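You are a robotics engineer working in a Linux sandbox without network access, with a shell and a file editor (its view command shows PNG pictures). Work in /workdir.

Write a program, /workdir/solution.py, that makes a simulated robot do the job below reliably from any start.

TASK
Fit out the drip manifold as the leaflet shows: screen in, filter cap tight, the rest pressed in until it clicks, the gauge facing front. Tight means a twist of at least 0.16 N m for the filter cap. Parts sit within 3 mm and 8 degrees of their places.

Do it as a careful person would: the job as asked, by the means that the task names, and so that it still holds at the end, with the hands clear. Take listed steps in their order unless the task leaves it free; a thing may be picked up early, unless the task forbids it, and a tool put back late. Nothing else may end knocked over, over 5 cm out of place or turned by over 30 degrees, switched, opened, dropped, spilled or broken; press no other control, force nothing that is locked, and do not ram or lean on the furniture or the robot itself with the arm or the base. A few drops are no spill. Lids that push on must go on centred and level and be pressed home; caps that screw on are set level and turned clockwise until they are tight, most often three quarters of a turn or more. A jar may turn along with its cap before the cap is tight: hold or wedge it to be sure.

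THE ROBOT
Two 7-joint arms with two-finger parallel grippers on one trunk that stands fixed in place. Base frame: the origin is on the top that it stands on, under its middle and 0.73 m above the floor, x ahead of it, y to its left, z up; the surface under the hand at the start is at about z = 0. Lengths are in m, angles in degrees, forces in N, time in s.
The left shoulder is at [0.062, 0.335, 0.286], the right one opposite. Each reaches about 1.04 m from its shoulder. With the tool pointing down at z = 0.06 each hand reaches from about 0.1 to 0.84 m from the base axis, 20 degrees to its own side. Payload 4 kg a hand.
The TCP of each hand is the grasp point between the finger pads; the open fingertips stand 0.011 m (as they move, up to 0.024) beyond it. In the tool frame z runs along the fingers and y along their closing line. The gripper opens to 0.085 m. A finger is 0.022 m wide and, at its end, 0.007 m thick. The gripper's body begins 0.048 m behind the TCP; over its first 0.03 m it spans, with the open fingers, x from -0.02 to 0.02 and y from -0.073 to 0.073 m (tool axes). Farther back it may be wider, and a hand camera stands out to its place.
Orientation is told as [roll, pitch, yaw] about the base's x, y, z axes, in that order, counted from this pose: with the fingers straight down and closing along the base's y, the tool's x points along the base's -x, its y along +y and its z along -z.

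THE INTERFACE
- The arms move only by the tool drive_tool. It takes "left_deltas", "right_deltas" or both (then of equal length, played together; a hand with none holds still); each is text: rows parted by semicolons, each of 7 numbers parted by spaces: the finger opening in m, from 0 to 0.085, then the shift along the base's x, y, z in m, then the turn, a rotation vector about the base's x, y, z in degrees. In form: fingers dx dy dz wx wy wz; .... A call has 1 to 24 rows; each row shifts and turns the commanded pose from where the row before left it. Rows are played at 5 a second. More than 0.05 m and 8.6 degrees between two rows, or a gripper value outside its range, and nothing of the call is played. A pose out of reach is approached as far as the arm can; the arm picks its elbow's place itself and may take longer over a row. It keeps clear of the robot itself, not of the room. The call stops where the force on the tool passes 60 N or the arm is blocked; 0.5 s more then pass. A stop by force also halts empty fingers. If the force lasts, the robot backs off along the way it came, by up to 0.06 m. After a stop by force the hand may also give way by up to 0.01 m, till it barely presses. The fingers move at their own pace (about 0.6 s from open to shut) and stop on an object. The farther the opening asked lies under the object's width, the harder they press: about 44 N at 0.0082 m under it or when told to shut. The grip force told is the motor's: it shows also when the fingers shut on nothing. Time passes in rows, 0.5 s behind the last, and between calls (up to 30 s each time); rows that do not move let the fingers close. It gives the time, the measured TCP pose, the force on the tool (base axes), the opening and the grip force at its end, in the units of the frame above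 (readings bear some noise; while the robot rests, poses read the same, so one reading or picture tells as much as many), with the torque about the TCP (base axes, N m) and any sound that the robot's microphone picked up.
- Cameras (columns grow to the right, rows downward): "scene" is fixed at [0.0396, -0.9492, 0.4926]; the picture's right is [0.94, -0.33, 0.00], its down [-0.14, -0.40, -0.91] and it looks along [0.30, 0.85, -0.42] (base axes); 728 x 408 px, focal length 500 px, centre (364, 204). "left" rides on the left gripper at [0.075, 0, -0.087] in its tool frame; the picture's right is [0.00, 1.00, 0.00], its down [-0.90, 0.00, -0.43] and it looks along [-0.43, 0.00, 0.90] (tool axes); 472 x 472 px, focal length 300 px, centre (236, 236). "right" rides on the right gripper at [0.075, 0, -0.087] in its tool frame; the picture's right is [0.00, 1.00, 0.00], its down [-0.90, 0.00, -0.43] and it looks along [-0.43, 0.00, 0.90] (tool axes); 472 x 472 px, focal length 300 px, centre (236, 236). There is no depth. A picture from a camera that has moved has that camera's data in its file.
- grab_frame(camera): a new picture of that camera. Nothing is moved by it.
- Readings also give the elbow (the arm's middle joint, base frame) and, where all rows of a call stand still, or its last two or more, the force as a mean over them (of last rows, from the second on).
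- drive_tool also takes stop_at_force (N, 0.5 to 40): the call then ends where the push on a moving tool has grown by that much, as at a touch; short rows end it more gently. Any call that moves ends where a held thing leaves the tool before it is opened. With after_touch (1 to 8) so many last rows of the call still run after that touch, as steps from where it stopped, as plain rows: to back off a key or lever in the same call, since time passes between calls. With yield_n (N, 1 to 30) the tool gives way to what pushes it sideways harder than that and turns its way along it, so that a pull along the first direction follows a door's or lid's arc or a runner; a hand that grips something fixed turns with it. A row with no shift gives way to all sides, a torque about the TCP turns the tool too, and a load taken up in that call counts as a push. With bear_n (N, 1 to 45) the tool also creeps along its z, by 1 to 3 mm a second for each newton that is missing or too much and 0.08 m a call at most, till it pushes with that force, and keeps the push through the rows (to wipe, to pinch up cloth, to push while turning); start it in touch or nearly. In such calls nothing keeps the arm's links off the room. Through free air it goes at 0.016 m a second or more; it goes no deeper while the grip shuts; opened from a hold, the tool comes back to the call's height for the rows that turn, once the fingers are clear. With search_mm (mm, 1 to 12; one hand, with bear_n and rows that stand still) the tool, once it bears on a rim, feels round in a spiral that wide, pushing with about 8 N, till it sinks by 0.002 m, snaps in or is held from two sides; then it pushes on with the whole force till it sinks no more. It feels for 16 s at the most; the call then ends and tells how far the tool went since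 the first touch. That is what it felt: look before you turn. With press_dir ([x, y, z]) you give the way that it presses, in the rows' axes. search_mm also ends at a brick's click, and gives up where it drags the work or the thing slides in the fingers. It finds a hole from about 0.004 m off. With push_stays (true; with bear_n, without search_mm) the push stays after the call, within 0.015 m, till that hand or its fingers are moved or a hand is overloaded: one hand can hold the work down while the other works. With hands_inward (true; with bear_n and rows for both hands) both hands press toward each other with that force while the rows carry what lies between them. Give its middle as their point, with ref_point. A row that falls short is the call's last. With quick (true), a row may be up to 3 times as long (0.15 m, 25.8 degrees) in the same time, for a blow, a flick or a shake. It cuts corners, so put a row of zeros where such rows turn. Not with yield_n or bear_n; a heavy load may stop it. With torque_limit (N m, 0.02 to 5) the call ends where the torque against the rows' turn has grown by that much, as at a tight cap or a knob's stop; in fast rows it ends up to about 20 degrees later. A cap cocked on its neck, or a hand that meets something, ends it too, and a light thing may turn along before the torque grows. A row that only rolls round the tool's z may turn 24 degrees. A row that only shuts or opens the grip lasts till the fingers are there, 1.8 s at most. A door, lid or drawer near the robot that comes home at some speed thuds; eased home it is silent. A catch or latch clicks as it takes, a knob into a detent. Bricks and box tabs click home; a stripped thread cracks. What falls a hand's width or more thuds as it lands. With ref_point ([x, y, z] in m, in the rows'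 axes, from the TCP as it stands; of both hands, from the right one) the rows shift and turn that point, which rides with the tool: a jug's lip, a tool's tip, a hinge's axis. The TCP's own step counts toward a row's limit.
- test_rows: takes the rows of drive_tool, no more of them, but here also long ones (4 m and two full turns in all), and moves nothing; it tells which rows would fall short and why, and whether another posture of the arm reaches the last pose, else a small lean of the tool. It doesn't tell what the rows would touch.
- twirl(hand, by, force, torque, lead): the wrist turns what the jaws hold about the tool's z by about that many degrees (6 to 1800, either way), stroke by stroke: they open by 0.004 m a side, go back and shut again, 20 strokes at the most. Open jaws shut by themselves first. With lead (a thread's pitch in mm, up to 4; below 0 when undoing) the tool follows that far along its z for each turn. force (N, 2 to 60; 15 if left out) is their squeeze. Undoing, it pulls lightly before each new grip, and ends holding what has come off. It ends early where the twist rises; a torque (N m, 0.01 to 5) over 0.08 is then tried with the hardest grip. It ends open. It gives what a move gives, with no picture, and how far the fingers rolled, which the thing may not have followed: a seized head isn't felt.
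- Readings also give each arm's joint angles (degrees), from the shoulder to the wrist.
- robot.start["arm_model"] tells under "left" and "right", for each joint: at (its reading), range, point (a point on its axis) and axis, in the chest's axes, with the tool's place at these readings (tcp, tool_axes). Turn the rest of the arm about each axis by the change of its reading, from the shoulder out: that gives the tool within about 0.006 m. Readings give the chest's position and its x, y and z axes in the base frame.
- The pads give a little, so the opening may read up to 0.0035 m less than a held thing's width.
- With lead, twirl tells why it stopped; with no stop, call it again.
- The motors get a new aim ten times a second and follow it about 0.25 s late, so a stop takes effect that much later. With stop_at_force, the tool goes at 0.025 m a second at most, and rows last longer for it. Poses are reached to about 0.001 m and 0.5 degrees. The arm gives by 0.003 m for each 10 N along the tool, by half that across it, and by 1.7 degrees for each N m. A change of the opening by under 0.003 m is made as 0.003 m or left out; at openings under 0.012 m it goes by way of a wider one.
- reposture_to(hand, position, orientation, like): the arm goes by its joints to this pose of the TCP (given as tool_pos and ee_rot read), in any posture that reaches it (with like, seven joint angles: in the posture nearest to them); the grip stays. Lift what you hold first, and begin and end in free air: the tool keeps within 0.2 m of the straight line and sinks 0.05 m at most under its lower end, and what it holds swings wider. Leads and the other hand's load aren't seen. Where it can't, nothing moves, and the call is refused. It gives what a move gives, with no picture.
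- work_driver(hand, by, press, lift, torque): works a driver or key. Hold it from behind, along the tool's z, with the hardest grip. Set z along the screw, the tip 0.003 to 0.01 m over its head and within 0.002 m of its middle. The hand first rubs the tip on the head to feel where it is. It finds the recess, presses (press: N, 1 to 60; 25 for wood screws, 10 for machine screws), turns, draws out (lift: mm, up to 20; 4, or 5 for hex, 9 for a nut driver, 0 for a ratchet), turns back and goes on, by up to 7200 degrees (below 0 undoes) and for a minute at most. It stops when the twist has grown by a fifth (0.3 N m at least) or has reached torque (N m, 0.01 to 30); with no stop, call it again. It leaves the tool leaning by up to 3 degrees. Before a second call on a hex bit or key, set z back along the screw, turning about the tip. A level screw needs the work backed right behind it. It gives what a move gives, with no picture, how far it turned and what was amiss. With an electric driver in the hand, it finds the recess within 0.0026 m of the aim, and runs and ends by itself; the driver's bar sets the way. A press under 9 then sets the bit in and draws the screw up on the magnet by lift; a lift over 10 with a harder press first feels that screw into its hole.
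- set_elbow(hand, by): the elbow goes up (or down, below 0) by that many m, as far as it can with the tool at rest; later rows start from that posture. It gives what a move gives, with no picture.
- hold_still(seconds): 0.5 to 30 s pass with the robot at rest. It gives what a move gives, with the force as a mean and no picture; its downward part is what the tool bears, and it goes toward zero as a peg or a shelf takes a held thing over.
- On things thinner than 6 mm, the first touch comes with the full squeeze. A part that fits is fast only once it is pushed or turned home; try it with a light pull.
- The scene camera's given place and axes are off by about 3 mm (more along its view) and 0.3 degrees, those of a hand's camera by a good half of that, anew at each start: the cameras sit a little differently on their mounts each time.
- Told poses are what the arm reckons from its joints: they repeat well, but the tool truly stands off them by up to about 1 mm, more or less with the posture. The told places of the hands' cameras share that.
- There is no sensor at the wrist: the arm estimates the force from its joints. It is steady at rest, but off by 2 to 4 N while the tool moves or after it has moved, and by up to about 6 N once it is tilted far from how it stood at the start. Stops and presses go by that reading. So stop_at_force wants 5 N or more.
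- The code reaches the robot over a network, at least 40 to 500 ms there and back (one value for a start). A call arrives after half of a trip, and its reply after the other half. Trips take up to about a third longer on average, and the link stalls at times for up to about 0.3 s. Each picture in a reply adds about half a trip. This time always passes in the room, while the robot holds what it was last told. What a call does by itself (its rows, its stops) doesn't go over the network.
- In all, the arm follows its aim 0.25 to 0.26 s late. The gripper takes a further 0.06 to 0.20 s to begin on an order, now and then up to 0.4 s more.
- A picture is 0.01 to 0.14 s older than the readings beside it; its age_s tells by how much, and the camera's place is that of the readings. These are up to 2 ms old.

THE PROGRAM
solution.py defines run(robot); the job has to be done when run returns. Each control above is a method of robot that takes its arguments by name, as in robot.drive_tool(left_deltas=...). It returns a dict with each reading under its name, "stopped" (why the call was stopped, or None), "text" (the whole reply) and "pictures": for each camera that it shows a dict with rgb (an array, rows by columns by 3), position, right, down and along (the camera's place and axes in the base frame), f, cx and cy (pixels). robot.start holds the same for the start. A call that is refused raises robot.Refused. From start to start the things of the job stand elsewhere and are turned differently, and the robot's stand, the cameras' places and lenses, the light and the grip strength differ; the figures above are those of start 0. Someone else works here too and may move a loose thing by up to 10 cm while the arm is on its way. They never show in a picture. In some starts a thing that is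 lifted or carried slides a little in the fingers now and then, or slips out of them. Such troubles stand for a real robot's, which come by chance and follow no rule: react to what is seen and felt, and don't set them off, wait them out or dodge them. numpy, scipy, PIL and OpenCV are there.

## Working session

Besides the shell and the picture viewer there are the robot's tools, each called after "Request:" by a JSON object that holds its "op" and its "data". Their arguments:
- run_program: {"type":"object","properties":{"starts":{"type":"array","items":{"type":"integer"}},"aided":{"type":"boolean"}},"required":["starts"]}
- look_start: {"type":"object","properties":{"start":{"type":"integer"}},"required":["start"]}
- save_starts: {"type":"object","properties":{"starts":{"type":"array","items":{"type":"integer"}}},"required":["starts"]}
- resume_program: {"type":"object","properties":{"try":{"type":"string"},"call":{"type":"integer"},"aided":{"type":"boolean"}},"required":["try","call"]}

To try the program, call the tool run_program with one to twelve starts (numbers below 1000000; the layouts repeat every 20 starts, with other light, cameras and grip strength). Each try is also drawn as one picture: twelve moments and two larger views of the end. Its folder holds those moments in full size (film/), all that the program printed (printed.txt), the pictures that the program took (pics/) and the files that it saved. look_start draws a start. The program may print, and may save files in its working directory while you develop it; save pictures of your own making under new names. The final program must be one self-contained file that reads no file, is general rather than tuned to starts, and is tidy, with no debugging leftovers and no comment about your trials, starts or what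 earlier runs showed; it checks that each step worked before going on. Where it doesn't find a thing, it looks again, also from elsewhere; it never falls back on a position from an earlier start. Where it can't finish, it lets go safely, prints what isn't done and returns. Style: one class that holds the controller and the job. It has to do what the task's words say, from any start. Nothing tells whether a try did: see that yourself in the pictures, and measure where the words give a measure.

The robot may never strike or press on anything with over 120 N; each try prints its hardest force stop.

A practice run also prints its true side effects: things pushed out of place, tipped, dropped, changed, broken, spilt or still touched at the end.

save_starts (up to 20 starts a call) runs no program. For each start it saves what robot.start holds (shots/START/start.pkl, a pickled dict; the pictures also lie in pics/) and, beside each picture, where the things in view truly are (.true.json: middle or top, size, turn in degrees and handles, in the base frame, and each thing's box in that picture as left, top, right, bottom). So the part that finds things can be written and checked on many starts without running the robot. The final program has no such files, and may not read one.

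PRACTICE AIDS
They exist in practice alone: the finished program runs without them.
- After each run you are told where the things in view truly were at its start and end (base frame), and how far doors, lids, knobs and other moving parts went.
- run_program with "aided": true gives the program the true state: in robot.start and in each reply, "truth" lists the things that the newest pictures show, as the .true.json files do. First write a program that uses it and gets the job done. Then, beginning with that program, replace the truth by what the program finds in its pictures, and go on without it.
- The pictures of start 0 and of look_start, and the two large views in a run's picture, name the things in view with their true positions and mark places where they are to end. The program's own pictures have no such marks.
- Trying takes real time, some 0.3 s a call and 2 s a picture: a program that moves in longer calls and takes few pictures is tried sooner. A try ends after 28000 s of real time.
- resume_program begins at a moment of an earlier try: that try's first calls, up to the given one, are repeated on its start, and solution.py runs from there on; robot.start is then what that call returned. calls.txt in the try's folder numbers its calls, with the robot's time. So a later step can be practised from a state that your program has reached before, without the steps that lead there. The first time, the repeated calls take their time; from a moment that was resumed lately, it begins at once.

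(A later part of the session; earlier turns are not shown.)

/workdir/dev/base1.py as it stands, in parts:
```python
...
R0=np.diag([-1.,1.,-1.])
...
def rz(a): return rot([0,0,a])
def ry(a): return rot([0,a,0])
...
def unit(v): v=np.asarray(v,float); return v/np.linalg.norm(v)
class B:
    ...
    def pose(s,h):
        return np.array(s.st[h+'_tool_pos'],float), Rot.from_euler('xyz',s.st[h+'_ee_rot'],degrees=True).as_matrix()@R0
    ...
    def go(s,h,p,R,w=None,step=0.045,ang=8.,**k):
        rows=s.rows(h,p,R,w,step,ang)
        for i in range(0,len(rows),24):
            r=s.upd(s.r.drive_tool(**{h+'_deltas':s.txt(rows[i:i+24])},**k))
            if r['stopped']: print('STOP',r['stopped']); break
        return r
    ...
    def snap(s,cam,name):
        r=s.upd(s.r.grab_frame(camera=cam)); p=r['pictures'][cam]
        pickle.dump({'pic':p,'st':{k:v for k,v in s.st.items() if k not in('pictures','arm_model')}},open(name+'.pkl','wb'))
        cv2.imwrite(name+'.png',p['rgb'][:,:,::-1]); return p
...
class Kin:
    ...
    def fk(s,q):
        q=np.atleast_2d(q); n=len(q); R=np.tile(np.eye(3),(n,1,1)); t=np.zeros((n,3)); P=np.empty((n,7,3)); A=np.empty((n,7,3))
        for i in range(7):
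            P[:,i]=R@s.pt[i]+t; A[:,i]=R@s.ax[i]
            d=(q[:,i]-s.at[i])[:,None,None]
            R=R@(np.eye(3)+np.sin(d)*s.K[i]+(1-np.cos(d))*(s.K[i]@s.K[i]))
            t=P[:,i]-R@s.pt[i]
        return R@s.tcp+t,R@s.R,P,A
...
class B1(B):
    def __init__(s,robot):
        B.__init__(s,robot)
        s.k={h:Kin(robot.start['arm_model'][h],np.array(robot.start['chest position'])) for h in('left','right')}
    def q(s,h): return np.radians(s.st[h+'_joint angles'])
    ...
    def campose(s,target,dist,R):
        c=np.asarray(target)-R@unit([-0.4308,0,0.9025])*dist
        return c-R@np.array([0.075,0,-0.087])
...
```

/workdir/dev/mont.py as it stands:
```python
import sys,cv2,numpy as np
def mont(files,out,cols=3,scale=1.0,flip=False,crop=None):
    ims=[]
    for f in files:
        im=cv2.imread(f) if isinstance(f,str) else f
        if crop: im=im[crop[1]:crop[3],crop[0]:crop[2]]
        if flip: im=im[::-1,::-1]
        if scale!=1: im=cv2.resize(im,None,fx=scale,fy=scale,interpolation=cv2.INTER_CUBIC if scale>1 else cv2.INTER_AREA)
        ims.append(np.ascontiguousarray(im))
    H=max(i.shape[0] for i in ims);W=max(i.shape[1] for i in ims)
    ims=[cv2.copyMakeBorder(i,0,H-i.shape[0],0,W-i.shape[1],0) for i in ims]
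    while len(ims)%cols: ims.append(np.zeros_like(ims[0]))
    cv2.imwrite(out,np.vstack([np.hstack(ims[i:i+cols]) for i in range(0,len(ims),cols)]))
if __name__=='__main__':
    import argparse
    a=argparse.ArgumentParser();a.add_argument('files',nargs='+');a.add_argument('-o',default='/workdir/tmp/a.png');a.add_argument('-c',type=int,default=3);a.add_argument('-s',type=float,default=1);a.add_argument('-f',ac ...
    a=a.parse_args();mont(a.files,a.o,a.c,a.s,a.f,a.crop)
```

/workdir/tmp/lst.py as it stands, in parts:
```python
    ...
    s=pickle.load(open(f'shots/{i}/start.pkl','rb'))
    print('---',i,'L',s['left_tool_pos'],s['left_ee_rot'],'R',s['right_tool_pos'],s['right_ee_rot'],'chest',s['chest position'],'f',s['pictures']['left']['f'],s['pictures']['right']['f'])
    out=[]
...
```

View /workdir/tmp/a.png

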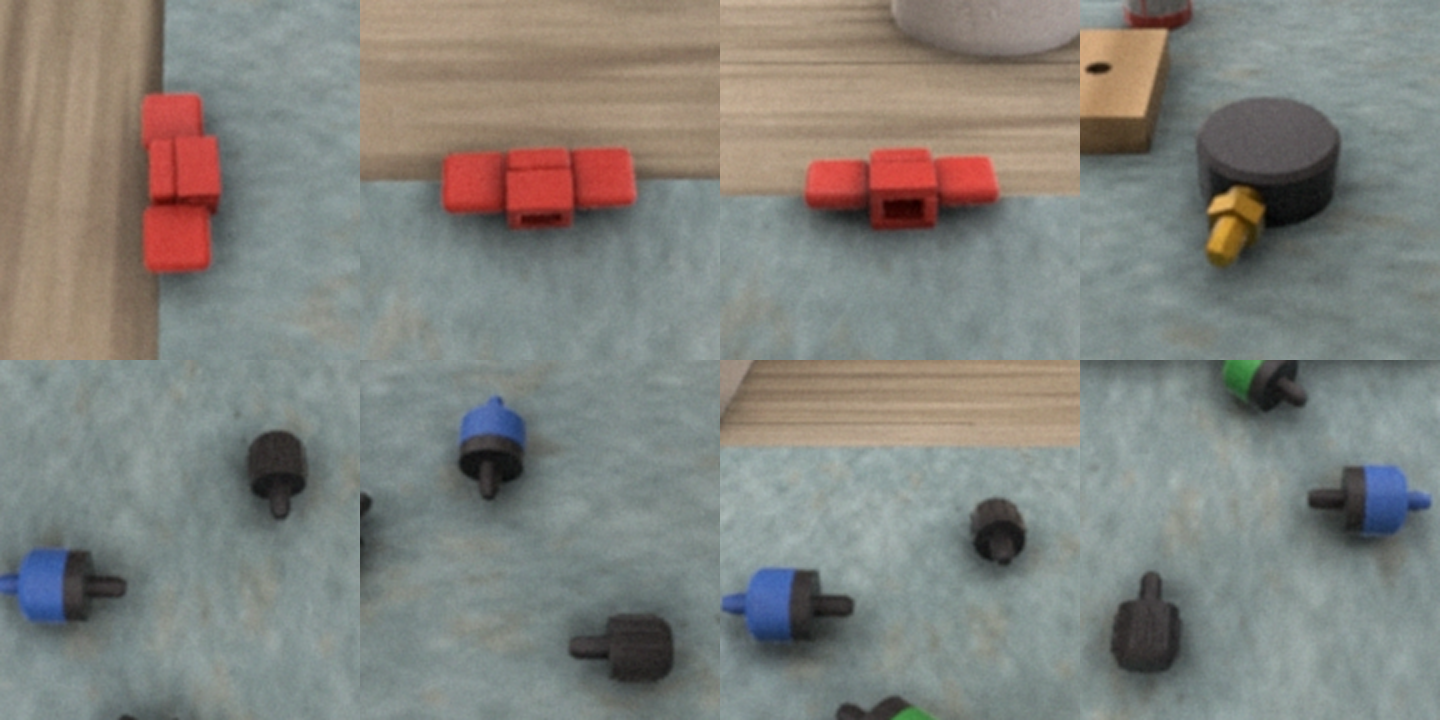

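```bash
cd /workdir; cat >> dev/base1.py <<'E'
    def swivel(s,h):
        p,R,P,A=s.k[h].fk(s.q(h)); S,E,W=P[0,1],P[0,3],P[0,5]
        u=unit(W-S); up=unit(np.array([0,0,1.])-u*u[2]); e=E-S
        return np.degrees(np.arctan2(e@np.cross(u,up),e@up))
    def info(s,h,p=None):
        print(h,'q',np.degrees(s.q(h)).round(),'sw %.0f'%s.swivel(h),'t',s.st['t'],'' if p is None else ((s.pose(h)[0]-p)*1000).round(1))
E
cat dev/base1.py > solution.py; cat >> solution.py <<'E'
def run(robot):
    b=B1(robot)
    b.go('right',[0.45,-0.4,0.3],R0)
    n=0
    for h,azs in [('left',[0,-60,-120,-180,-240]),('right',[0,60,120,180,240])]:
        for az in azs:
            for tg in [[0.325,-0.03,0.06],[0.325,0.16,0.06]]:
                R=rz(az)@ry(10)@R0
                p=b.campose(tg,0.21,R); b.go(h,p,R); b.info(h,p); b.snap(h,f'm{n:02d}{h}'); n+=1
        b.go(h,[0.42,0.4 if h=='left' else -0.2,0.3],R); b.info(h)
    print(robot.test_rows(right_deltas='0.085 0 0 0 0 0 -120; 0.085 0 0 0 0 0 -120; 0.085 0 0 0 0 0 -120;0.085 0 0 0 0 0 -120; 0.085 0.6 0 0 0 0 0'))
    b.go('right',[0.45,-0.1,0.25],rz(180)@R0)
    b.go('right',[0.45,-0.1,0.25],rz(90)@R0); b.info('right')
    b.go('left',[0.42,0.4,0.3],rz(-150)@R0)
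    b.go('left',[0.42,0.4,0.3],rz(-90)@R0)
    R=rz(-90)@ry(-64.5)@R0
    p=b.campose([0.45,-0.1,0.29],0.25,R); b.go('left',p,R); b.info('left',p)
    for w in [0.085,0.056,0.028,0.0]:
        b.go('right',[0.45,-0.1,0.25],rz(90)@R0,w); robot.hold_still(seconds=1); b.snap('left',f'g{int(w*1000):02d}')
    b.go('right',[0.45,-0.1,0.25],rz(180)@R0,0.028);robot.hold_still(seconds=1); b.snap('left','gside')
    b.go('right',[0.45,-0.1,0.15],rz(180)@R0,0.028);b.snap('left','gside2')
    b.go('right',[0.45,-0.1,0.15],rz(90)@R0,0.028);b.snap('left','gfront2')
    b.snap('right','own28')
E
```

```text
(no output)
```

Request:
{"op": "run_program", "data": {"starts": [16], "aided": true}}

```text
start 16: the program ran to its end; ended at 75 s after 69 calls; force stops 0; side effects: none; picture: runs/006_start16/film.png
truly, at the start (base frame, m): drip manifold middle [0.325, 0.08, 0.043], turned -90.0 degrees; filter screen middle [0.395, 0.43, 0.04], turned -90.0 degrees; filter cap middle [0.285, 0.43, 0.025], turned -90.0 degrees; valve handle middle [0.215, 0.36, 0.017], turned -156.0 degrees; pressure gauge middle [0.395, 0.34, 0.045], turned -90.0 degrees; blue dripper middle [0.445, -0.232, 0.019], turned 56.0 degrees; green dripper middle [0.231, 0.01, 0.019], turned -11.0 degrees; black stopper middle [0.382, -0.329, 0.017], turned -15.0 degrees; yellow dripper middle [0.308, -0.257, 0.019], turned -20.0 degrees; yellow dripper middle [0.327, -0.312, 0.019], turned -26.0 degrees; blue dripper middle [0.275, -0.316, 0.03], turned -90.0 degrees; green dripper middle [0.479, -0.164, 0.019], turned 175.0 degrees; black stopper middle [0.24, -0.329, 0.017], turned -51.0 degrees; manifold leaflet middle [0.648, 0.08, 0.138], turned -90.0 degrees; manifold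 work board middle [0.375, 0.08, 0.012], turned -90.0 degrees; blue cloth middle [0.289, -0.439, 0.017], its own corners [[0.275, -0.434, 0.001], [0.342, -0.455, 0.001], [0.406, -0.406, 0.001], [0.214, -0.384, 0.001]], 28% lying open
truly, at the end (base frame, m): drip manifold middle [0.325, 0.08, 0.043], turned -90.0 degrees; filter screen middle [0.395, 0.43, 0.04], turned -90.0 degrees; filter cap middle [0.285, 0.43, 0.025], turned -90.0 degrees; valve handle middle [0.215, 0.36, 0.017], turned -156.0 degrees; pressure gauge middle [0.395, 0.34, 0.045], turned -90.0 degrees; blue dripper middle [0.445, -0.232, 0.019], turned 56.0 degrees; green dripper middle [0.231, 0.01, 0.019], turned -11.0 degrees; black stopper middle [0.382, -0.329, 0.017], turned -15.0 degrees; yellow dripper middle [0.308, -0.257, 0.019], turned -20.0 degrees; yellow dripper middle [0.327, -0.312, 0.019], turned -26.0 degrees; blue dripper middle [0.275, -0.316, 0.03], turned -90.0 degrees; green dripper middle [0.479, -0.164, 0.019], turned 175.0 degrees; black stopper middle [0.24, -0.329, 0.017], turned -51.0 degrees; manifold work board middle [0.375, 0.08, 0.012], turned -90.0 degrees; manifold leaflet middle [0.648, 0.08, 0.138], turned -90.0 degrees; blue cloth middle [0.289, -0.439, 0.017], its own corners [[0.275, -0.434, 0.001], [0.342, -0.455, 0.001], [0.406, -0.406, 0.001], [0.214, -0.384, 0.001]], 28% lying open
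re': [0.395, 0.43, 0.04], 'size': [0.03, 0.03, 0.062], 'yaw': -90.0, 'tilt': 0, 'foot_top_z': [0.009, 0.071]}, {'name': 'filter cap', 'centre': [0.285, 0.43, 0.025], 'size': [0.052, 0.052, 0.032], 'yaw': -90.0, 'tilt': 0, 'foot_top_z': [0.009, 0.041]}, {'name': 'valve handle', 'centre': [0.215, 0.36, 0.017], 'size': [0.052, 0.015, 0.02], 'yaw': -156.0, 'tilt': 90, 'foot_top_z': [0.009, 0.024]}, {'name': 'pressure gauge', 'centre': [0.395, 0.34, 0.045], 'size': [0.042, 0.018, 0.064], 'yaw': -90.0, 'tilt': 0, 'foot_top_z': [0.013, 0.077]}, {'name': 'blue dripper', 'centre': [0.445, -0.232, 0.019], 'size': [0.019, 0.019, 0.034], 'yaw': 56.0, 'tilt': 90, 'foot_top_z': [0.009, 0.028]}, {'name': 'green dripper', 'centre': [0.231, 0.01, 0.019], 'size': [0.019, 0.019, 0.034], 'yaw': -11.0, 'tilt': 90, 'foot_top_z': [0.009, 0.028]}, {'name': 'black stopper', 'centre': [0.382, -0.329, 0.017], 'size': [0.016, 0.016, 0.025], 'yaw': -15.0, 'tilt': 90, 'foot_top_z': [0.009, 0.025]}, {'name': 'yellow dripper', 'centre': [0.308, -0.257, 0.019], 'size': [0.019, 0.019, 0.034], 'yaw': -20.0, 'tilt': 90, 'foot_top_z': [0.009, 0.028]}, {'name': 'yellow dripper', 'centre': [0.327, -0.312, 0.019], 'size': [0.019, 0.019, 0.034], 'yaw': -26.0, 'tilt': 90, 'foot_top_z': [0.009, 0.028]}, {'name': 'blue dripper', 'centre': [0.275, -0.316, 0.03], 'size': [0.019, 0.019, 0.034], 'yaw': -90.0, 'tilt': 0, 'foot_top_z': [0.013, 0.047]}, {'name': 'green dripper', 'centre': [0.479, -0.164, 0.019], 'size': [0.019, 0.019, 0.034], 'yaw': 175.0, 'tilt': 90, 'foot_top_z': [0.009, 0.028]}, {'name': 'black stopper', 'centre': [0.24, -0.329, 0.017], 'size': [0.016, 0.016, 0.025], 'yaw': -51.0, 'tilt': 90, 'foot_top_z': [0.009, 0.025]}, {'name': 'manifold work board', 'centre': [0.375, 0.08, 0.012], 'size': [0.86,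 0.34, 0.024], 'yaw': -90.0, 'tilt': 0, 'foot_top_z': [0.0, 0.024]}, {'name': 'manifold leaflet', 'centre': [0.648, 0.08, 0.138], 'size': [0.42, 0.174, 0.275], 'yaw': -90.0, 'tilt': 0, 'foot_top_z': [0.0, 0.275]}, {'name': 'blue cloth', 'centre': [0.289, -0.439, 0.017], 'corners': [[0.421, -0.427, 0.003], [0.343, -0.358, 0.004], [0.214, -0.384, 0.001], [0.22, -0.483, 0.015]], 'top_z': 0.062, 'own_corners': [[0.275, -0.434, 0.001], [0.342, -0.455, 0.001], [0.406, -0.406, 0.001], [0.214, -0.384, 0.001]], 'lies_open': 0.28}], 'pictures': {}}
right q [  45.   22.   20.   90.   -8.   68. -112.] sw -9 t 49.2 
left q [  -5.   79. -123.  121.   64.  117.  175.] sw -107 t 51.9 [-121.9  125.7 -140. ]
```

```bash
cd /workdir/runs/006_start16; cut -c1-900 printed.txt | sed "s/'truth.*//"; python3 ../../dev/mont.py g85.png g28.png g00.png gside.png gside2.png gfront2.png -f -s 1.0 -c 3
```

```text
left q [ 32.  35. -26.  91.   7.  63. 122.] sw -16 t 4.4 [-1.1  0.1 -0.6]
left q [  7.  21. -26. 114.   5.  55. 144.] sw -11 t 6.5 [0.2 0.9 0.6]
left q [ 32.  40. -37.  86.  23.  72. 166.] sw -25 t 9.3 [-0.1 -0.4 -0.3]
left q [-10.  37. -69. 113.  37.  69. 164.] sw -38 t 11.3 [0.1 0.5 0.8]
left q [  22.   80. -109.   95.   77.  118.  175.] sw -99 t 14.2 [-1.7 12.  -1.3]
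left q [  -2.   78. -116.  120.   65.  115.  175.] sw -101 t 16.0 [0.3 0.7 0.7]
left q [  -0.   79. -117.  120.   65.  118.  175.] sw -103 t 17.2 [  0.6 182.    0.3]
left q [   0.   79. -117.  120.   65.  118.  176.] sw -103 t 18.4 [-0.2 -8.3  0.5]
left q [   0.   79. -117.  121.   65.  117.  175.] sw -103 t 19.6 [ -2.9 179.4  -0.4]
left q [   0.   79. -117.  121.   65.  117.  175.] sw -102 t 20.8 [ -3.9 -10.3  -0.5]
left q [   0.   79. -118.  121.   65.  117.  176.] sw -103 t 22.0 
right q [ 12.  36. -47. 100.  19.  62. 115.] sw 28 t 25.5 [-0.5 -2.1  0.7]
right q [ 22.  41. -45.  90.  20.  64. 109.] sw 30 t 27.1 [-1.000e-01 -1.136e+02 -2.200e+00]
right q [ 22.  42. -46.  88.  23.  68. 116.] sw 31 t 28.5 [ 4.4 66.7 -1. ]
right q [ 22.  42. -46.  88.  23.  68. 116.] sw 32 t 29.6 [   4.4 -123.3   -1.1]
right q [ 22.  42. -46.  88.  23.  68. 116.] sw 32 t 30.9 [ 7.  66.7 -1.1]
right q [ 22.  42. -46.  88.  23.  68. 116.] sw 32 t 32.0 [   7.  -123.3   -1.1]
right q [ 22.  42. -46.  88.  23.  68. 116.] sw 32 t 33.3 [ 8.3 68.9 -1.1]
right q [ 22.  42. -46.  88.  23.  68. 116.] sw 32 t 34.5 [   8.3 -121.1   -1.1]
right q [ 35.  18. -15. 117.   3.  36.  10.] sw 5 t 39.4 [-3.2  4.4  1. ]
right q [ 43.  24. -14. 108.   5.  36.   1.] sw 7 t 41.0 [  -1.2 -101.2    0.7]
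right q [ 11.   7.  -7. 101.  -3.  66.  44.] sw 1 t 43.6 
{'stopped': None, 'text': 'right hand would fall short: row 3, 4, 5 (row 3: joint 6, 7 at its end (1 is at the shoulder); short by 0.002 m and 78.0 degrees; no clear posture reaches the last pose from here)', 'right hand would fall short': 'row 3, 4, 5 (row 3: joint 6, 7 at its end (1 is at the shoulder); short by 0.002 m and 78.0 degrees; no clear posture reaches the last pose from here)', 
right q [  45.   22.   20.   90.   -8.   68. -112.] sw -9 t 49.2 
left q [  -5.   79. -123.  121.   64.  117.  175.] sw -107 t 51.9 [-121.9  125.7 -140. ]
```

View /workdir/tmp/a.png

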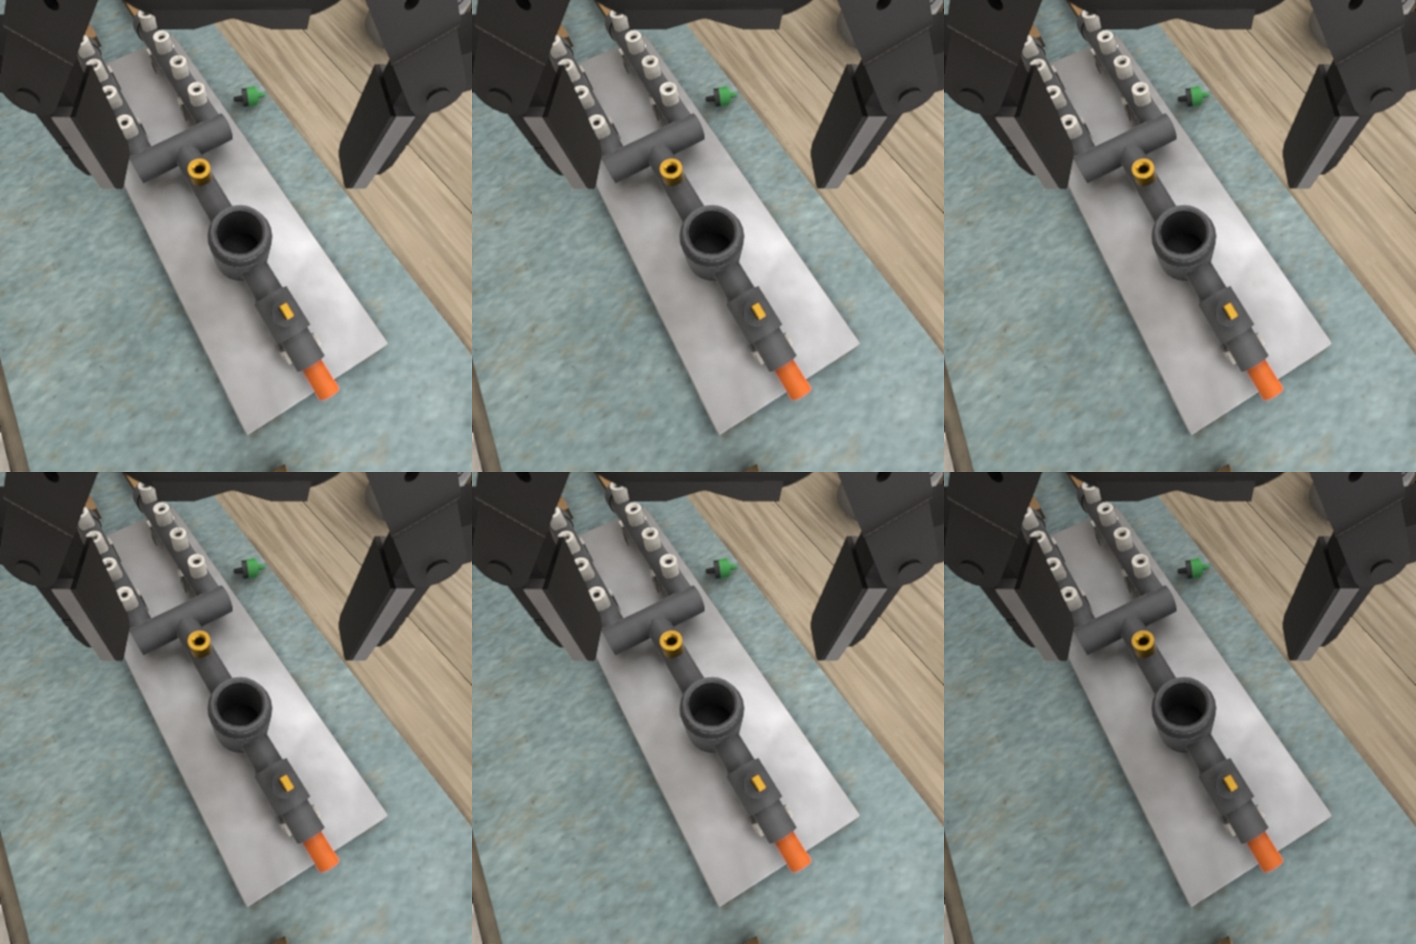

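```bash
cd /workdir; cat > dev/core0.py <<'E'
import numpy as np, cv2, time, pickle
from scipy.spatial.transform import Rotation as Rot
DOWN=np.diag([-1.,1.,-1.])
UP=np.array([0,0,1.])
def rot(v): return Rot.from_rotvec(np.radians(v)).as_matrix()
def rz(a): return rot(np.multiply.outer(a,[0,0,1.]))
def ry(a): return rot(np.multiply.outer(a,[0,1.,0]))
def rx(a): return rot(np.multiply.outer(a,[1.,0,0]))
def unit(v): v=np.asarray(v,float); return v/np.linalg.norm(v,axis=-1,keepdims=True)
def wrap(a): return (a+180)%360-180
UPPER,FORE,HAND=0.4209,0.3143,0.3095
SH={'left':np.array([0.06,0.33,0.2858]),'right':np.array([0.06,-0.33,0.2858])}
FLIP=np.diag([-1.,-1.,1.])
def ik(h,p,R):
    w=p-HAND*R[...,2]-SH[h]; d=np.linalg.norm(w,axis=-1)
    az=np.degrees(np.arctan2(w[...,1],w[...,0]))
    el=np.degrees(np.arccos(np.clip((d*d-UPPER**2-FORE**2)/(2*UPPER*FORE),-1,1)))
    sh=np.degrees(np.arccos(w[...,2]/d)-np.arctan2(FORE*np.sin(np.radians(el)),UPPER+FORE*np.cos(np.radians(el))))
    M=np.swapaxes(rz(az)@ry(sh+el),-1,-2)@R@FLIP
    return np.stack([az,sh,el,np.degrees(np.arctan2(M[...,1,2],M[...,0,2])),np.degrees(np.arccos(np.clip(M[...,2,2],-1,1))),np.degrees(np.arctan2(M[...,2,1],-M[...,2,0]))],-1)
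def fk(h,q):
    A=rz(q[...,0])@ry(q[...,1]); B=A@ry(q[...,2]); R=B@rz(q[...,3])@ry(q[...,4])@rz(q[...,5])@FLIP
    return SH[h]+UPPER*A[...,2]+FORE*B[...,2]+HAND*R[...,2],R
class B:
    def __init__(s,robot):
        s.r=robot; s.st=dict(robot.start); s.grip={h:float(np.clip(s.st[h+'_width'],0,0.085)) if s.st[h+'_grip_force']<3 else max(0,s.st[h+'_width']-0.009) for h in SH}
    def upd(s,r):
        s.st.update(r); return r
    def pose(s,h):
        return np.array(s.st[h+'_tool_pos'],float), Rot.from_euler('xyz',s.st[h+'_ee_rot'],degrees=True).as_matrix()@DOWN
    def txt(s,rows): return '; '.join(' '.join('%.5f'%x for x in r) for r in rows)
    def play(s,h,rows,**k):
        for i in range(0,len(rows),24):
            r=s.upd(s.r.drive_tool(**{h+'_deltas':s.txt(rows[i:i+24])},**k))
            if r['stopped']: print('STOP',r['stopped']); break
        return r
    def go(s,h,p,R=None,w=None,step=0.04,ang=8.,**k):
        p0,Ra=s.pose(h)
        if R is None: R=Ra
        if w is not None: s.grip[h]=w
        d=np.asarray(p)-p0; rv=np.degrees(Rot.from_matrix(R@Ra.T).as_rotvec())
        n=int(max(1,np.ceil(np.linalg.norm(d)/step),np.ceil(np.linalg.norm(rv)/ang)))
        return s.play(h,[[s.grip[h],*(d/n),*(rv/n)]]*n,**k)
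    def fingers(s,h,w):
        s.grip[h]=w; return s.play(h,[[w,0,0,0,0,0,0]]*1)
    def travel(s,h,p,R,safe=0.16):
        p=np.asarray(p,float); p0,Ra=s.pose(h)
        a=p0.copy(); a[2]=max(a[2],safe); b=p.copy(); b[2]=max(b[2],safe)
        qa=ik(h,a,Ra); qb=ik(h,b,R); sg=1 if h=='left' else -1; j=s.st[h+'_joint angles']
        qa[3]=sg*j[4]+wrap(qa[3]-sg*j[4]); qa[5]=sg*j[6]+wrap(qa[5]-sg*j[6])
        t=np.linspace(0,1,200)[:,None]; P,Q=fk(h,qa+(qb-qa)*t); P[:,2]=np.maximum(P[:,2],safe)
        P=np.vstack([p0+(a-p0)*t,P,b+(p-b)*t]); Q=np.concatenate([[Ra]*200,Q,[R]*200]); Q=Rot.from_matrix(Q)
        c=np.r_[0,np.cumsum(np.maximum(np.linalg.norm(np.diff(P,axis=0),axis=1)/0.04,np.degrees((Q[1:]*Q[:-1].inv()).magnitude())/7.0))]
        i=np.searchsorted(c,np.linspace(0,c[-1],int(np.ceil(c[-1]))+1)).clip(0,len(c)-1); i[-1]=len(c)-1
        rows=np.c_[np.full(len(i)-1,s.grip[h]),np.diff(P[i],axis=0),np.degrees((Q[i[1:]]*Q[i[:-1]].inv()).as_rotvec())]
        r=s.play(h,rows); s.info(h,p,R,qb); return r
    def swivel(s,h):
        p,R=s.pose(h); u=unit(p-HAND*R[:,2]-SH[h]); up=unit(UP-u*u[2]); e=np.array(s.st[h+'_elbow'])-SH[h]
        return np.degrees(np.arctan2(e@np.cross(u,up),e@up))
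    def info(s,h,p,R,q=None):
        a,b=s.pose(h)
        print(h,'t',s.st['t'],'q',np.round(s.st[h+'_joint angles']).astype(int),'' if q is None else q.round().astype(int),'sw %.0f'%s.swivel(h),'err',((a-p)*1000).round(1),'%.1f'%np.degrees(Rot.from_matrix(R@b.T).magnitude()))
    def campose(s,target,dist,R):
        return np.asarray(target)-R@unit([-0.4308,0,0.9025])*dist-R@np.array([0.075,0,-0.087])
    def snap(s,cam,name):
        r=s.upd(s.r.grab_frame(camera=cam)); p=r['pictures'][cam]
        pickle.dump({'pic':p,'st':{k:v for k,v in s.st.items() if k not in('pictures','arm_model')}},open(name+'.pkl','wb'))
        cv2.imwrite(name+'.png',p['rgb'][:,:,::-1]); return p
    def say(s,h,tag=''):
        r=s.st; extra=[l for l in r['text'].split('\n') if not l.startswith(('left_','right_','chest','t:','left joints','right joints'))]
        print(tag,'t',r['t'],'p',r[h+'_tool_pos'],'rot',r[h+'_ee_rot'],'F',r[h+'_wrist_force'],'M',r[h+'_moment'],'w',r[h+'_width'],'g',r[h+'_grip_force'],extra)
E
cat dev/core0.py > solution.py; cat >> solution.py <<'E'
def run(robot):
    b=B(robot)
    b.travel('right',[0.35,-0.6,0.25],rz(-90)@DOWN)
    n=0
    for h,azs in [('left',[0,90,180,270]),('right',[-90,-180,-270,0])]:
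        for az in azs:
            for tg in [[0.325,-0.03,0.06],[0.325,0.16,0.06]]:
                R=rz(az)@ry(10)@DOWN
                p=b.campose(tg,0.21,R); b.travel(h,p,R,0.14); b.snap(h,f'm{n:02d}{h}'); n+=1
        if h=='left': b.travel(h,[0.3,0.6,0.25],rz(180)@DOWN)
    b.travel('right',[0.4,-0.15,0.25],rz(90)@DOWN)
    R=rz(-90)@ry(-64.5)@DOWN
    p=b.campose([0.4,-0.15,0.29],0.22,R); b.travel('left',p,R)
    for w in [0.085,0.056,0.028,0.0]:
        b.fingers('right',w); b.say('right'); b.snap('left',f'g{int(w*1000):02d}')
    b.fingers('right',0.028)
    b.go('right',[0.4,-0.15,0.15]);b.snap('left','gfront2')
    b.travel('right',[0.4,-0.15,0.25],rz(180)@DOWN); b.snap('left','gside')
    b.go('right',[0.4,-0.15,0.15]);b.snap('left','gside2')
    b.snap('right','own28')
    for i in range(4):
        b.play('right',[[0.028,0,0,0,0,0,0]]); b.say('right','zero')
    for i in range(3):
        b.play('right',[[0.028,0.03,0,0,0,0,0]]); b.say('right','+')
        b.play('right',[[0.028,-0.03,0,0,0,0,0]]); b.say('right','-')
E
```

```text
(no output)
```

Request:
{"op": "run_program", "data": {"starts": [16]}}

```text
start 16: the program ran to its end; ended at 101 s after 64 calls; force stops 0; side effects: none; picture: runs/007_start16/film.png
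truly, at the start (base frame, m): drip manifold middle [0.325, 0.08, 0.043], turned -90.0 degrees; filter screen middle [0.395, 0.43, 0.04], turned -90.0 degrees; filter cap middle [0.285, 0.43, 0.025], turned -90.0 degrees; valve handle middle [0.215, 0.36, 0.017], turned -156.0 degrees; pressure gauge middle [0.395, 0.34, 0.045], turned -90.0 degrees; blue dripper middle [0.445, -0.232, 0.019], turned 56.0 degrees; green dripper middle [0.231, 0.01, 0.019], turned -11.0 degrees; black stopper middle [0.382, -0.329, 0.017], turned -15.0 degrees; yellow dripper middle [0.308, -0.257, 0.019], turned -20.0 degrees; yellow dripper middle [0.327, -0.312, 0.019], turned -26.0 degrees; blue dripper middle [0.275, -0.316, 0.03], turned -90.0 degrees; green dripper middle [0.479, -0.164, 0.019], turned 175.0 degrees; black stopper middle [0.24, -0.329, 0.017], turned -51.0 degrees; manifold leaflet middle [0.648, 0.08, 0.138], turned -90.0 degrees; manifold work board middle [0.375, 0.08, 0.012], turned -90.0 degrees; blue cloth middle [0.289, -0.439, 0.017], its own corners [[0.275, -0.434, 0.001], [0.342, -0.455, 0.001], [0.406, -0.406, 0.001], [0.214, -0.384, 0.001]], 28% lying open
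truly, at the end (base frame, m): drip manifold middle [0.325, 0.08, 0.043], turned -90.0 degrees; filter screen middle [0.395, 0.43, 0.04], turned -90.0 degrees; filter cap middle [0.285, 0.43, 0.025], turned -90.0 degrees; valve handle middle [0.215, 0.36, 0.017], turned -156.0 degrees; pressure gauge middle [0.395, 0.34, 0.045], turned -90.0 degrees; blue dripper middle [0.445, -0.232, 0.019], turned 56.0 degrees; green dripper middle [0.231, 0.01, 0.019], turned -11.0 degrees; black stopper middle [0.382, -0.329, 0.017], turned -15.0 degrees; yellow dripper middle [0.308, -0.257, 0.019], turned -20.0 degrees; yellow dripper middle [0.327, -0.312, 0.019], turned -26.0 degrees; blue dripper middle [0.275, -0.316, 0.03], turned -90.0 degrees; green dripper middle [0.479, -0.164, 0.019], turned 175.0 degrees; black stopper middle [0.24, -0.329, 0.017], turned -51.0 degrees; manifold work board middle [0.375, 0.08, 0.012], turned -90.0 degrees; manifold leaflet middle [0.648, 0.08, 0.138], turned -90.0 degrees; blue cloth middle [0.289, -0.439, 0.017], its own corners [[0.275, -0.434, 0.001], [0.342, -0.455, 0.001], [0.406, -0.406, 0.001], [0.214, -0.384, 0.001]], 28% lying open
 81   7  57 -69] [ 67  38  81 -11  58  72] sw -2 err [-0.2  0.2 -0.2] 0.1
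right t 47.1 q [  72   29   28  100   -8   61 -132] [ 53  27 100  -7  61 147] sw -13 err [0.3 0.8 0.3] 0.4
right t 49.9 q [  76   48   25   62  -13   81 -143] [ 64  47  62  -4  80 155] sw -18 err [ 0.8 -0.5  0.8] 0.3
right t 60.1 q [ 10  37 -51 100  22  63 112] [  43   27  101    8   60 -141] sw 31 err [-1.3 -0.6 -0.7] 0.3
right t 62.9 q [ 36  52 -45  66  25  77 104] [  57   44   68    9   74 -126] sw 37 err [ 0.6 -0.1  0.9] 0.3
right t 73.1 q [  42   14   18  102   -5   65 -112] [ 28  14 102   0  65 118] sw -4 err [-0.5  0.6 -0.7] 0.3
left t 77.6 q [-26  31 -58 117 -66  35 -58] [-15  19 118 -82  62 -48] sw -30 err [-0.2 -0.7 -0.5] 0.2
 t 78.5 p [0.3997, -0.1494, 0.2492] rot [0.3, -0.1, 90.0] F [-0.8, 0.6, -0.8] M [-0.1, -0.09, -0.07] w 0.0852 g 0.1 []
 t 80.0 p [0.3997, -0.1494, 0.2492] rot [0.3, -0.1, 90.0] F [-0.6, 0.6, -0.6] M [-0.09, -0.06, -0.06] w 0.056 g 0.0 []
 t 81.6 p [0.3997, -0.1494, 0.2491] rot [0.3, -0.1, 90.0] F [-0.6, 0.5, -0.5] M [-0.08, -0.07, -0.06] w 0.0279 g 0.0 []
 t 83.2 p [0.3997, -0.1494, 0.2491] rot [0.3, -0.1, 90.0] F [-0.6, 0.6, -0.6] M [-0.09, -0.07, -0.07] w 0.0 g 30.6 []
right t 89.9 q [ 27  14  -1 102   0  64 -28] [ 28  14 102   0  65  28] sw 1 err [-0.2  0.4  0. ] 0.1
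zero t 93.0 p [0.3998, -0.1501, 0.1498] rot [-0.1, 0.1, 179.9] F [0.4, 0.8, -0.7] M [-0.23, 0.0, 0.01] w 0.0279 g 0.1 []
zero t 93.9 p [0.3998, -0.1502, 0.1498] rot [-0.1, 0.1, 179.9] F [0.4, 0.6, -0.8] M [-0.21, 0.0, 0.0] w 0.0279 g 0.1 []
zero t 94.9 p [0.3998, -0.1501, 0.1498] rot [-0.1, 0.1, 179.9] F [0.2, 0.6, -0.7] M [-0.22, -0.03, 0.01] w 0.0279 g 0.1 []
zero t 95.8 p [0.3998, -0.1502, 0.1498] rot [-0.1, 0.1, 179.9] F [0.3, 0.8, -0.8] M [-0.24, -0.02, 0.01] w 0.0279 g 0.1 []
+ t 96.8 p [0.4304, -0.1503, 0.1499] rot [-0.1, 0.0, 179.9] F [-0.6, 0.0, -0.5] M [-0.1, -0.11, -0.03] w 0.0279 g 0.1 []
- t 97.7 p [0.3994, -0.1504, 0.1495] rot [-0.1, 0.2, 179.9] F [0.5, 0.5, -0.6] M [-0.11, 0.08, 0.02] w 0.0279 g 0.0 []
+ t 98.6 p [0.4298, -0.1503, 0.1502] rot [-0.1, -0.1, 179.9] F [0.3, 0.2, 0.1] M [-0.1, 0.05, -0.02] w 0.0279 g 0.1 []
- t 99.5 p [0.3999, -0.1496, 0.15] rot [-0.1, 0.2, 179.9] F [1.8, -0.8, -1.0] M [0.07, 0.25, -0.04] w 0.0279 g 0.1 []
+ t 100.4 p [0.4297, -0.1502, 0.1501] rot [-0.1, -0.1, 179.8] F [-0.4, 0.5, 0.0] M [-0.15, -0.07, -0.05] w 0.0279 g 0.1 []
- t 101.3 p [0.4003, -0.1498, 0.1499] rot [-0.1, 0.2, 179.9] F [0.5, -0.4, 0.6] M [0.03, 0.1, 0.03] w 0.0279 g 0.1 []
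```

```bash
cd /workdir/runs/007_start16; head -12 printed.txt; python3 - <<'E'
import sys; sys.path.insert(0,'/workdir/dev')
import pickle,cv2,numpy as np
from core0 import *
from mont import mont
out=[]
for n,ax in [('g85',1),('g28',1),('g00',1),('gfront2',1),('gside',0),('gside2',0)]:
    d=pickle.load(open(n+'.pkl','rb')); pic=d['pic']; st=d['st']
    p=np.array(st['right_tool_pos']); R=Rot.from_euler('xyz',st['right_ee_rot'],degrees=True).as_matrix()@DOWN
    S=2.2; z0=-0.26 if '2' == n[-1] else -0.17
    u,v=np.meshgrid(np.arange(440)/S/1000-0.1,np.arange(470)/S/1000+z0)
    P=p+u[...,None]*R[:,ax]+v[...,None]*R[:,2]-pic['position']
    x=P@pic['right']/(P@pic['along'])*pic['f']+pic['cx']-.5; y=P@pic['down']/(P@pic['along'])*pic['f']+pic['cy']-.5
    im=cv2.remap(pic['rgb'][:,:,::-1],x.astype('f4'),y.astype('f4'),cv2.INTER_CUBIC)
    im=(255*(im/255.)**0.7).astype('u1')
    for k in range(-100,101,20):
        X=int((k+100)*S); cv2.line(im,(X,0),(X,470),(0,200,255) if k else (0,0,255),1); cv2.putText(im,str(k),(X-12,12),0,0.35,(255,0,0))
    for k in range(-260,60,20):
        Y=int((k-z0*1000)*S); cv2.line(im,(0,Y),(440,Y),(0,200,255) if k else (0,0,255),1); cv2.putText(im,str(k),(0,Y-2),0,0.35,(255,0,0))
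    out.append(im)
mont(out,'/workdir/tmp/a.png',3)
E
```

```text
right t 3.2 q [-54  16 -14  99   4  65 129] [ -43   15  100    0   65 -133] sw 6 err [-0.7  0.2 -0.2] 0.1
left t 5.3 q [ 32  35 -26  92   7  63 122] [-48  32  92  -8  63 136] sw -17 err [-0.6  0.2 -0.2] 0.2
left t 7.5 q [  7  21 -27 114   5  55 144] [-28  19 115  -6  56 156] sw -11 err [0.1 0.2 0.8] 0.2
left t 11.1 q [ 44  24  -6 107  -6  42  44] [-49  23 108 -10  42  48] sw -4 err [ 0.6 -0.1 -0.2] 0.5
left t 13.8 q [ 16  10  -7 127 -13  39  77] [-23  10 127 -15  40  78] sw -3 err [ 0.3 -1.  -0.1] 0.7
left t 18.4 q [ 72  24  18 106   1  45 -58] [-60  24 105  12  46 -68] sw 7 err [-0.2  1.3  0.6] 0.6
left t 20.5 q [ 58   8  21 131   6  34 -42] [-39   8 130  11  35 -48] sw 3 err [-0.1  0.  -0.3] 0.3
left t 24.1 q [  81   36   38   91  -16   68 -130] [ -58   33   90    6   66 -150] sw 22 err [ 0.1 -0.6  0.5] 0.3
left t 26.1 q [  73   20   43  118   -7   53 -117] [ -40   17  117   10   53 -137] sw 15 err [-0.7  0.6 -0. ] 0.5
left t 30.1 q [-83  15 -43 104  11  65  36] [ 48  11 105   0  64  48] sw -14 err [ 0.  -0.7  0. ] 0.4
right t 34.4 q [ 20  21 -29 115   5  39  40] [ 43  18 115  11  40 -56] sw 12 err [ 0.4 -1.2 -0.1] 0.1
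right t 36.4 q [ 44  37 -23  86  12  51  21] [ 59  35  87   7  50 -35] sw 16 err [-0.1  1.  -0.2] 0.1
```

View /workdir/tmp/a.png

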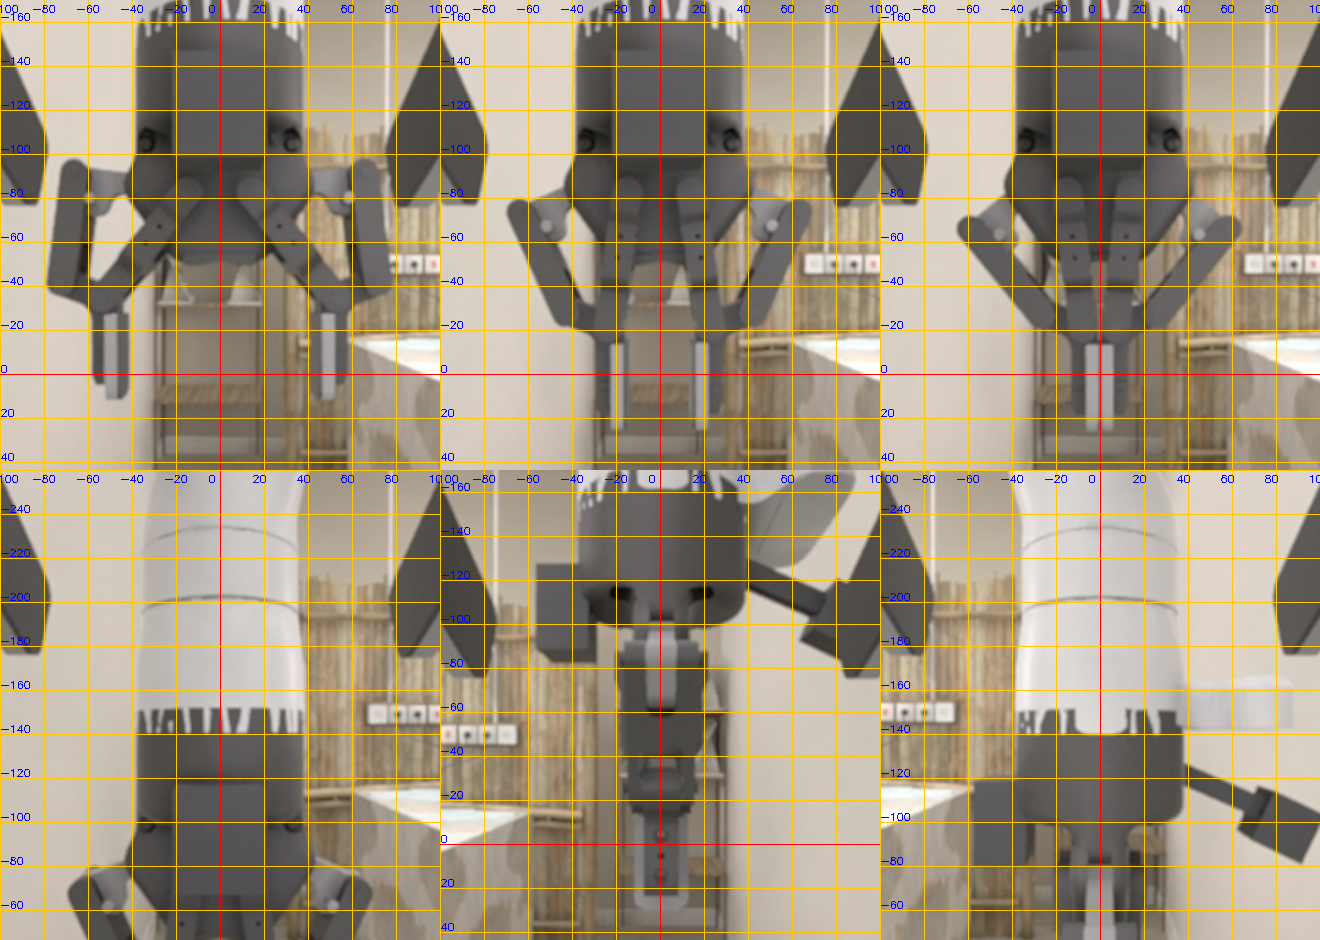

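```bash
cd /workdir
cat > dev/ba0.py <<'E'
import sys; sys.path.insert(0,'/workdir/dev')
import pickle,cv2,glob,numpy as np
from core0 import *
from scipy.optimize import least_squares
fs=sorted(glob.glob('/workdir/runs/007_start16/m??*.pkl')); V=[pickle.load(open(f,'rb'))['pic'] for f in fs]; H=[int('right' in f) for f in fs]
def proj(pic,P,c=np.zeros(8)):
    C=np.array([pic['right'],pic['down'],pic['along']]); X=((P-pic['position'])@C.T-c[:3]/1000)@rot(c[3:6])
    n=X[...,:2]/X[...,2:]; n=n*(1+c[6]+c[7]*(n**2).sum(-1,keepdims=True))
    return n*pic['f']+[pic['cx']-.5,pic['cy']-.5]
def rings(rgb):
    g=rgb.min(2).astype('f4'); out=[]
    m=(g>np.percentile(g,50)*1.0)
    bh=cv2.morphologyEx(cv2.GaussianBlur(g,(0,0),0.8),cv2.MORPH_BLACKHAT,cv2.getStructuringElement(cv2.MORPH_ELLIPSE,(13,13)))
    n,l,s,c=cv2.connectedComponentsWithStats((bh>70).astype('u1'))
    for i in range(1,n):
        if 10<s[i,4]<120 and max(s[i,2:4])<14:
            mm=cv2.dilate((l==i).astype('u1'),np.ones((3,3)))>0; w=np.clip(bh/bh[mm].max()-0.3,0,0.4)*mm; y,x=np.nonzero(mm); w=w[mm]
            out.append([x@w/w.sum(),y@w/w.sum()])
    return np.array(out).reshape(-1,2)
if __name__=='__main__':
    P0=np.array([[0.325+sx*0.03,0.08-u,0.061] for sx in(1,-1) for u in (0.053,0.091,0.129,0.167)])
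    D=[rings(v['rgb']) for v in V]; x=np.r_[P0.ravel()*1000,np.zeros(16)]
    for gate in (14,7,3,1.5):
        obs=[]
        for i,(v,d) in enumerate(zip(V,D)):
            if not len(d): continue
            u=proj(v,x[:24].reshape(8,3)/1000,x[24+8*H[i]:32+8*H[i]])
            for k in range(8):
                e=np.linalg.norm(d-u[k],axis=1)
                if e.min()<gate: obs.append((i,k,d[e.argmin()]))
        def res(x):
            return np.r_[np.concatenate([proj(V[i],x[3*k:3*k+3]/1000,x[24+8*H[i]:32+8*H[i]])-d for i,k,d in obs]),x[24:]/np.tile([2,2,2,.3,.3,.3,.02,.02],2)*0.3]
        r=least_squares(res,x,loss='soft_l1'); x=r.x; print(len(obs),r.fun[:-16].std())
    print((x[:24].reshape(8,3)-[325,80,0]).round(2)); print(x[24:].reshape(2,8).round(3)); np.save('/workdir/tmp/cal007.npy',x[24:].reshape(2,8))
    for i in range(16):
        e=[r.fun[2*j:2*j+2] for j,o in enumerate(obs) if o[0]==i]
        if e: print(i,len(e),np.mean(e,0).round(2),np.std(e,0).round(2))
E
python3 dev/ba0.py
```

```text
15 1.2341037375958954
34 0.9415729441901387
33 0.5768756410298937
31 0.4972370482108376
[[ 2.7360000e+01 -7.3380000e+01  1.1371000e+02]
 [ 2.2940000e+01 -1.1130000e+02  1.3808000e+02]
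 [-7.9409640e+04  1.8745396e+05  4.3578131e+05]
 [-1.2470000e+04 -2.9712570e+04 -9.2436470e+04]
 [-2.6640000e+01 -7.3270000e+01  1.1367000e+02]
 [-2.6510000e+01 -1.0270000e+02  1.1326000e+02]
 [-7.0320000e+01 -1.4536000e+02  2.0730000e+01]
 [-1.4978793e+05 -4.0422042e+05 -1.0707546e+06]]
[[-4.8000e-02  1.1486e+01  2.1700e-01 -4.0900e-01 -1.4000e-01  3.6400e-01
   2.2000e-02 -1.1000e-02]
 [-4.0000e-03  1.2726e+01  7.8090e+00 -5.2900e-01  2.9100e-01  2.4800e-01
  -1.5000e-02 -4.1800e-01]]
0 2 [-1.1   0.57] [0.07 0.3 ]
2 4 [-0.04  0.12] [0.29 0.29]
4 4 [ 0.48 -0.25] [0.46 0.29]
6 3 [ 0.07 -0.15] [0.32 0.2 ]
8 3 [-0.38 -0.58] [0.48 0.42]
9 2 [-0.1  -0.03] [0.66 0.12]
10 6 [-0.11  0.22] [0.23 0.45]
12 4 [ 0.4 -0.1] [0.4  0.22]
14 3 [0.1  0.41] [0.29 0.47]
```

```bash
cd /workdir; cat > dev/ortho.py <<'E'
import sys; sys.path.insert(0,'/workdir/dev')
import pickle,cv2,glob,numpy as np
from core0 import *
from mont import mont
def load(f):
    if f.endswith('.pkl'): return pickle.load(open(f,'rb'))['pic']
    import json
    d=json.load(open(f[:-4]+'.json')); d={k:(np.array(v) if isinstance(v,list) else v) for k,v in d.items()}; d['rgb']=cv2.imread(f)[:,:,::-1].copy(); return d
def ortho(pic,o,eu,ev,ur,vr,S=3,grid=10,gamma=0.8,line=True):
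    u,v=np.meshgrid(np.arange(ur[0],ur[1],1/S),np.arange(vr[1],vr[0],-1/S))
    P=np.array(o)+(u[...,None]*np.array(eu)+v[...,None]*np.array(ev))/1000-pic['position']
    x=P@pic['right']/(P@pic['along'])*pic['f']+pic['cx']-.5; y=P@pic['down']/(P@pic['along'])*pic['f']+pic['cy']-.5
    im=cv2.remap(np.ascontiguousarray(pic['rgb'][:,:,::-1]),x.astype('f4'),y.astype('f4'),cv2.INTER_CUBIC)
    im=(255*(im/255.)**gamma).astype('u1'); g=im.copy()
    for k in range(int(np.ceil(ur[0]/grid))*grid,int(ur[1]),grid):
        X=int(round((k-ur[0])*S)); cv2.line(g,(X,0),(X,im.shape[0]),(0,255,255) if k else (0,0,255),1); cv2.putText(im,str(k),(X-10,10),0,0.33,(255,0,0))
    for k in range(int(np.ceil(vr[0]/grid))*grid,int(vr[1]),grid):
        Y=int(round((vr[1]-k)*S)); cv2.line(g,(0,Y),(im.shape[1],Y),(0,255,255) if k else (0,0,255),1); cv2.putText(im,str(k),(0,Y-2),0,0.33,(255,0,0))
    return cv2.addWeighted(im,0.65,g,0.35,0)
E
python3 - <<'E'
import sys; sys.path.insert(0,'/workdir/dev')
from ortho import *
fs=sorted(glob.glob('/workdir/runs/007_start16/m??*.pkl'))
o=[0.325,0.08,0]
ims=[ortho(load(fs[i]),o,[0,-1,0],[0,0,1],r,(0,100),3.2) for i,r in[(1,(-215,10)),(0,(-10,215))]]
ims+=[ortho(load(fs[i]),[0.325,0.08,0.062],[0,-1,0],[1,0,0],r,(-60,60),3.2) for i,r in[(1,(-215,10)),(0,(-10,215)),(5,(-215,10)),(4,(-10,215))]]
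mont(ims,'/workdir/tmp/a.png',2)
E
```

```text
(no output)
```

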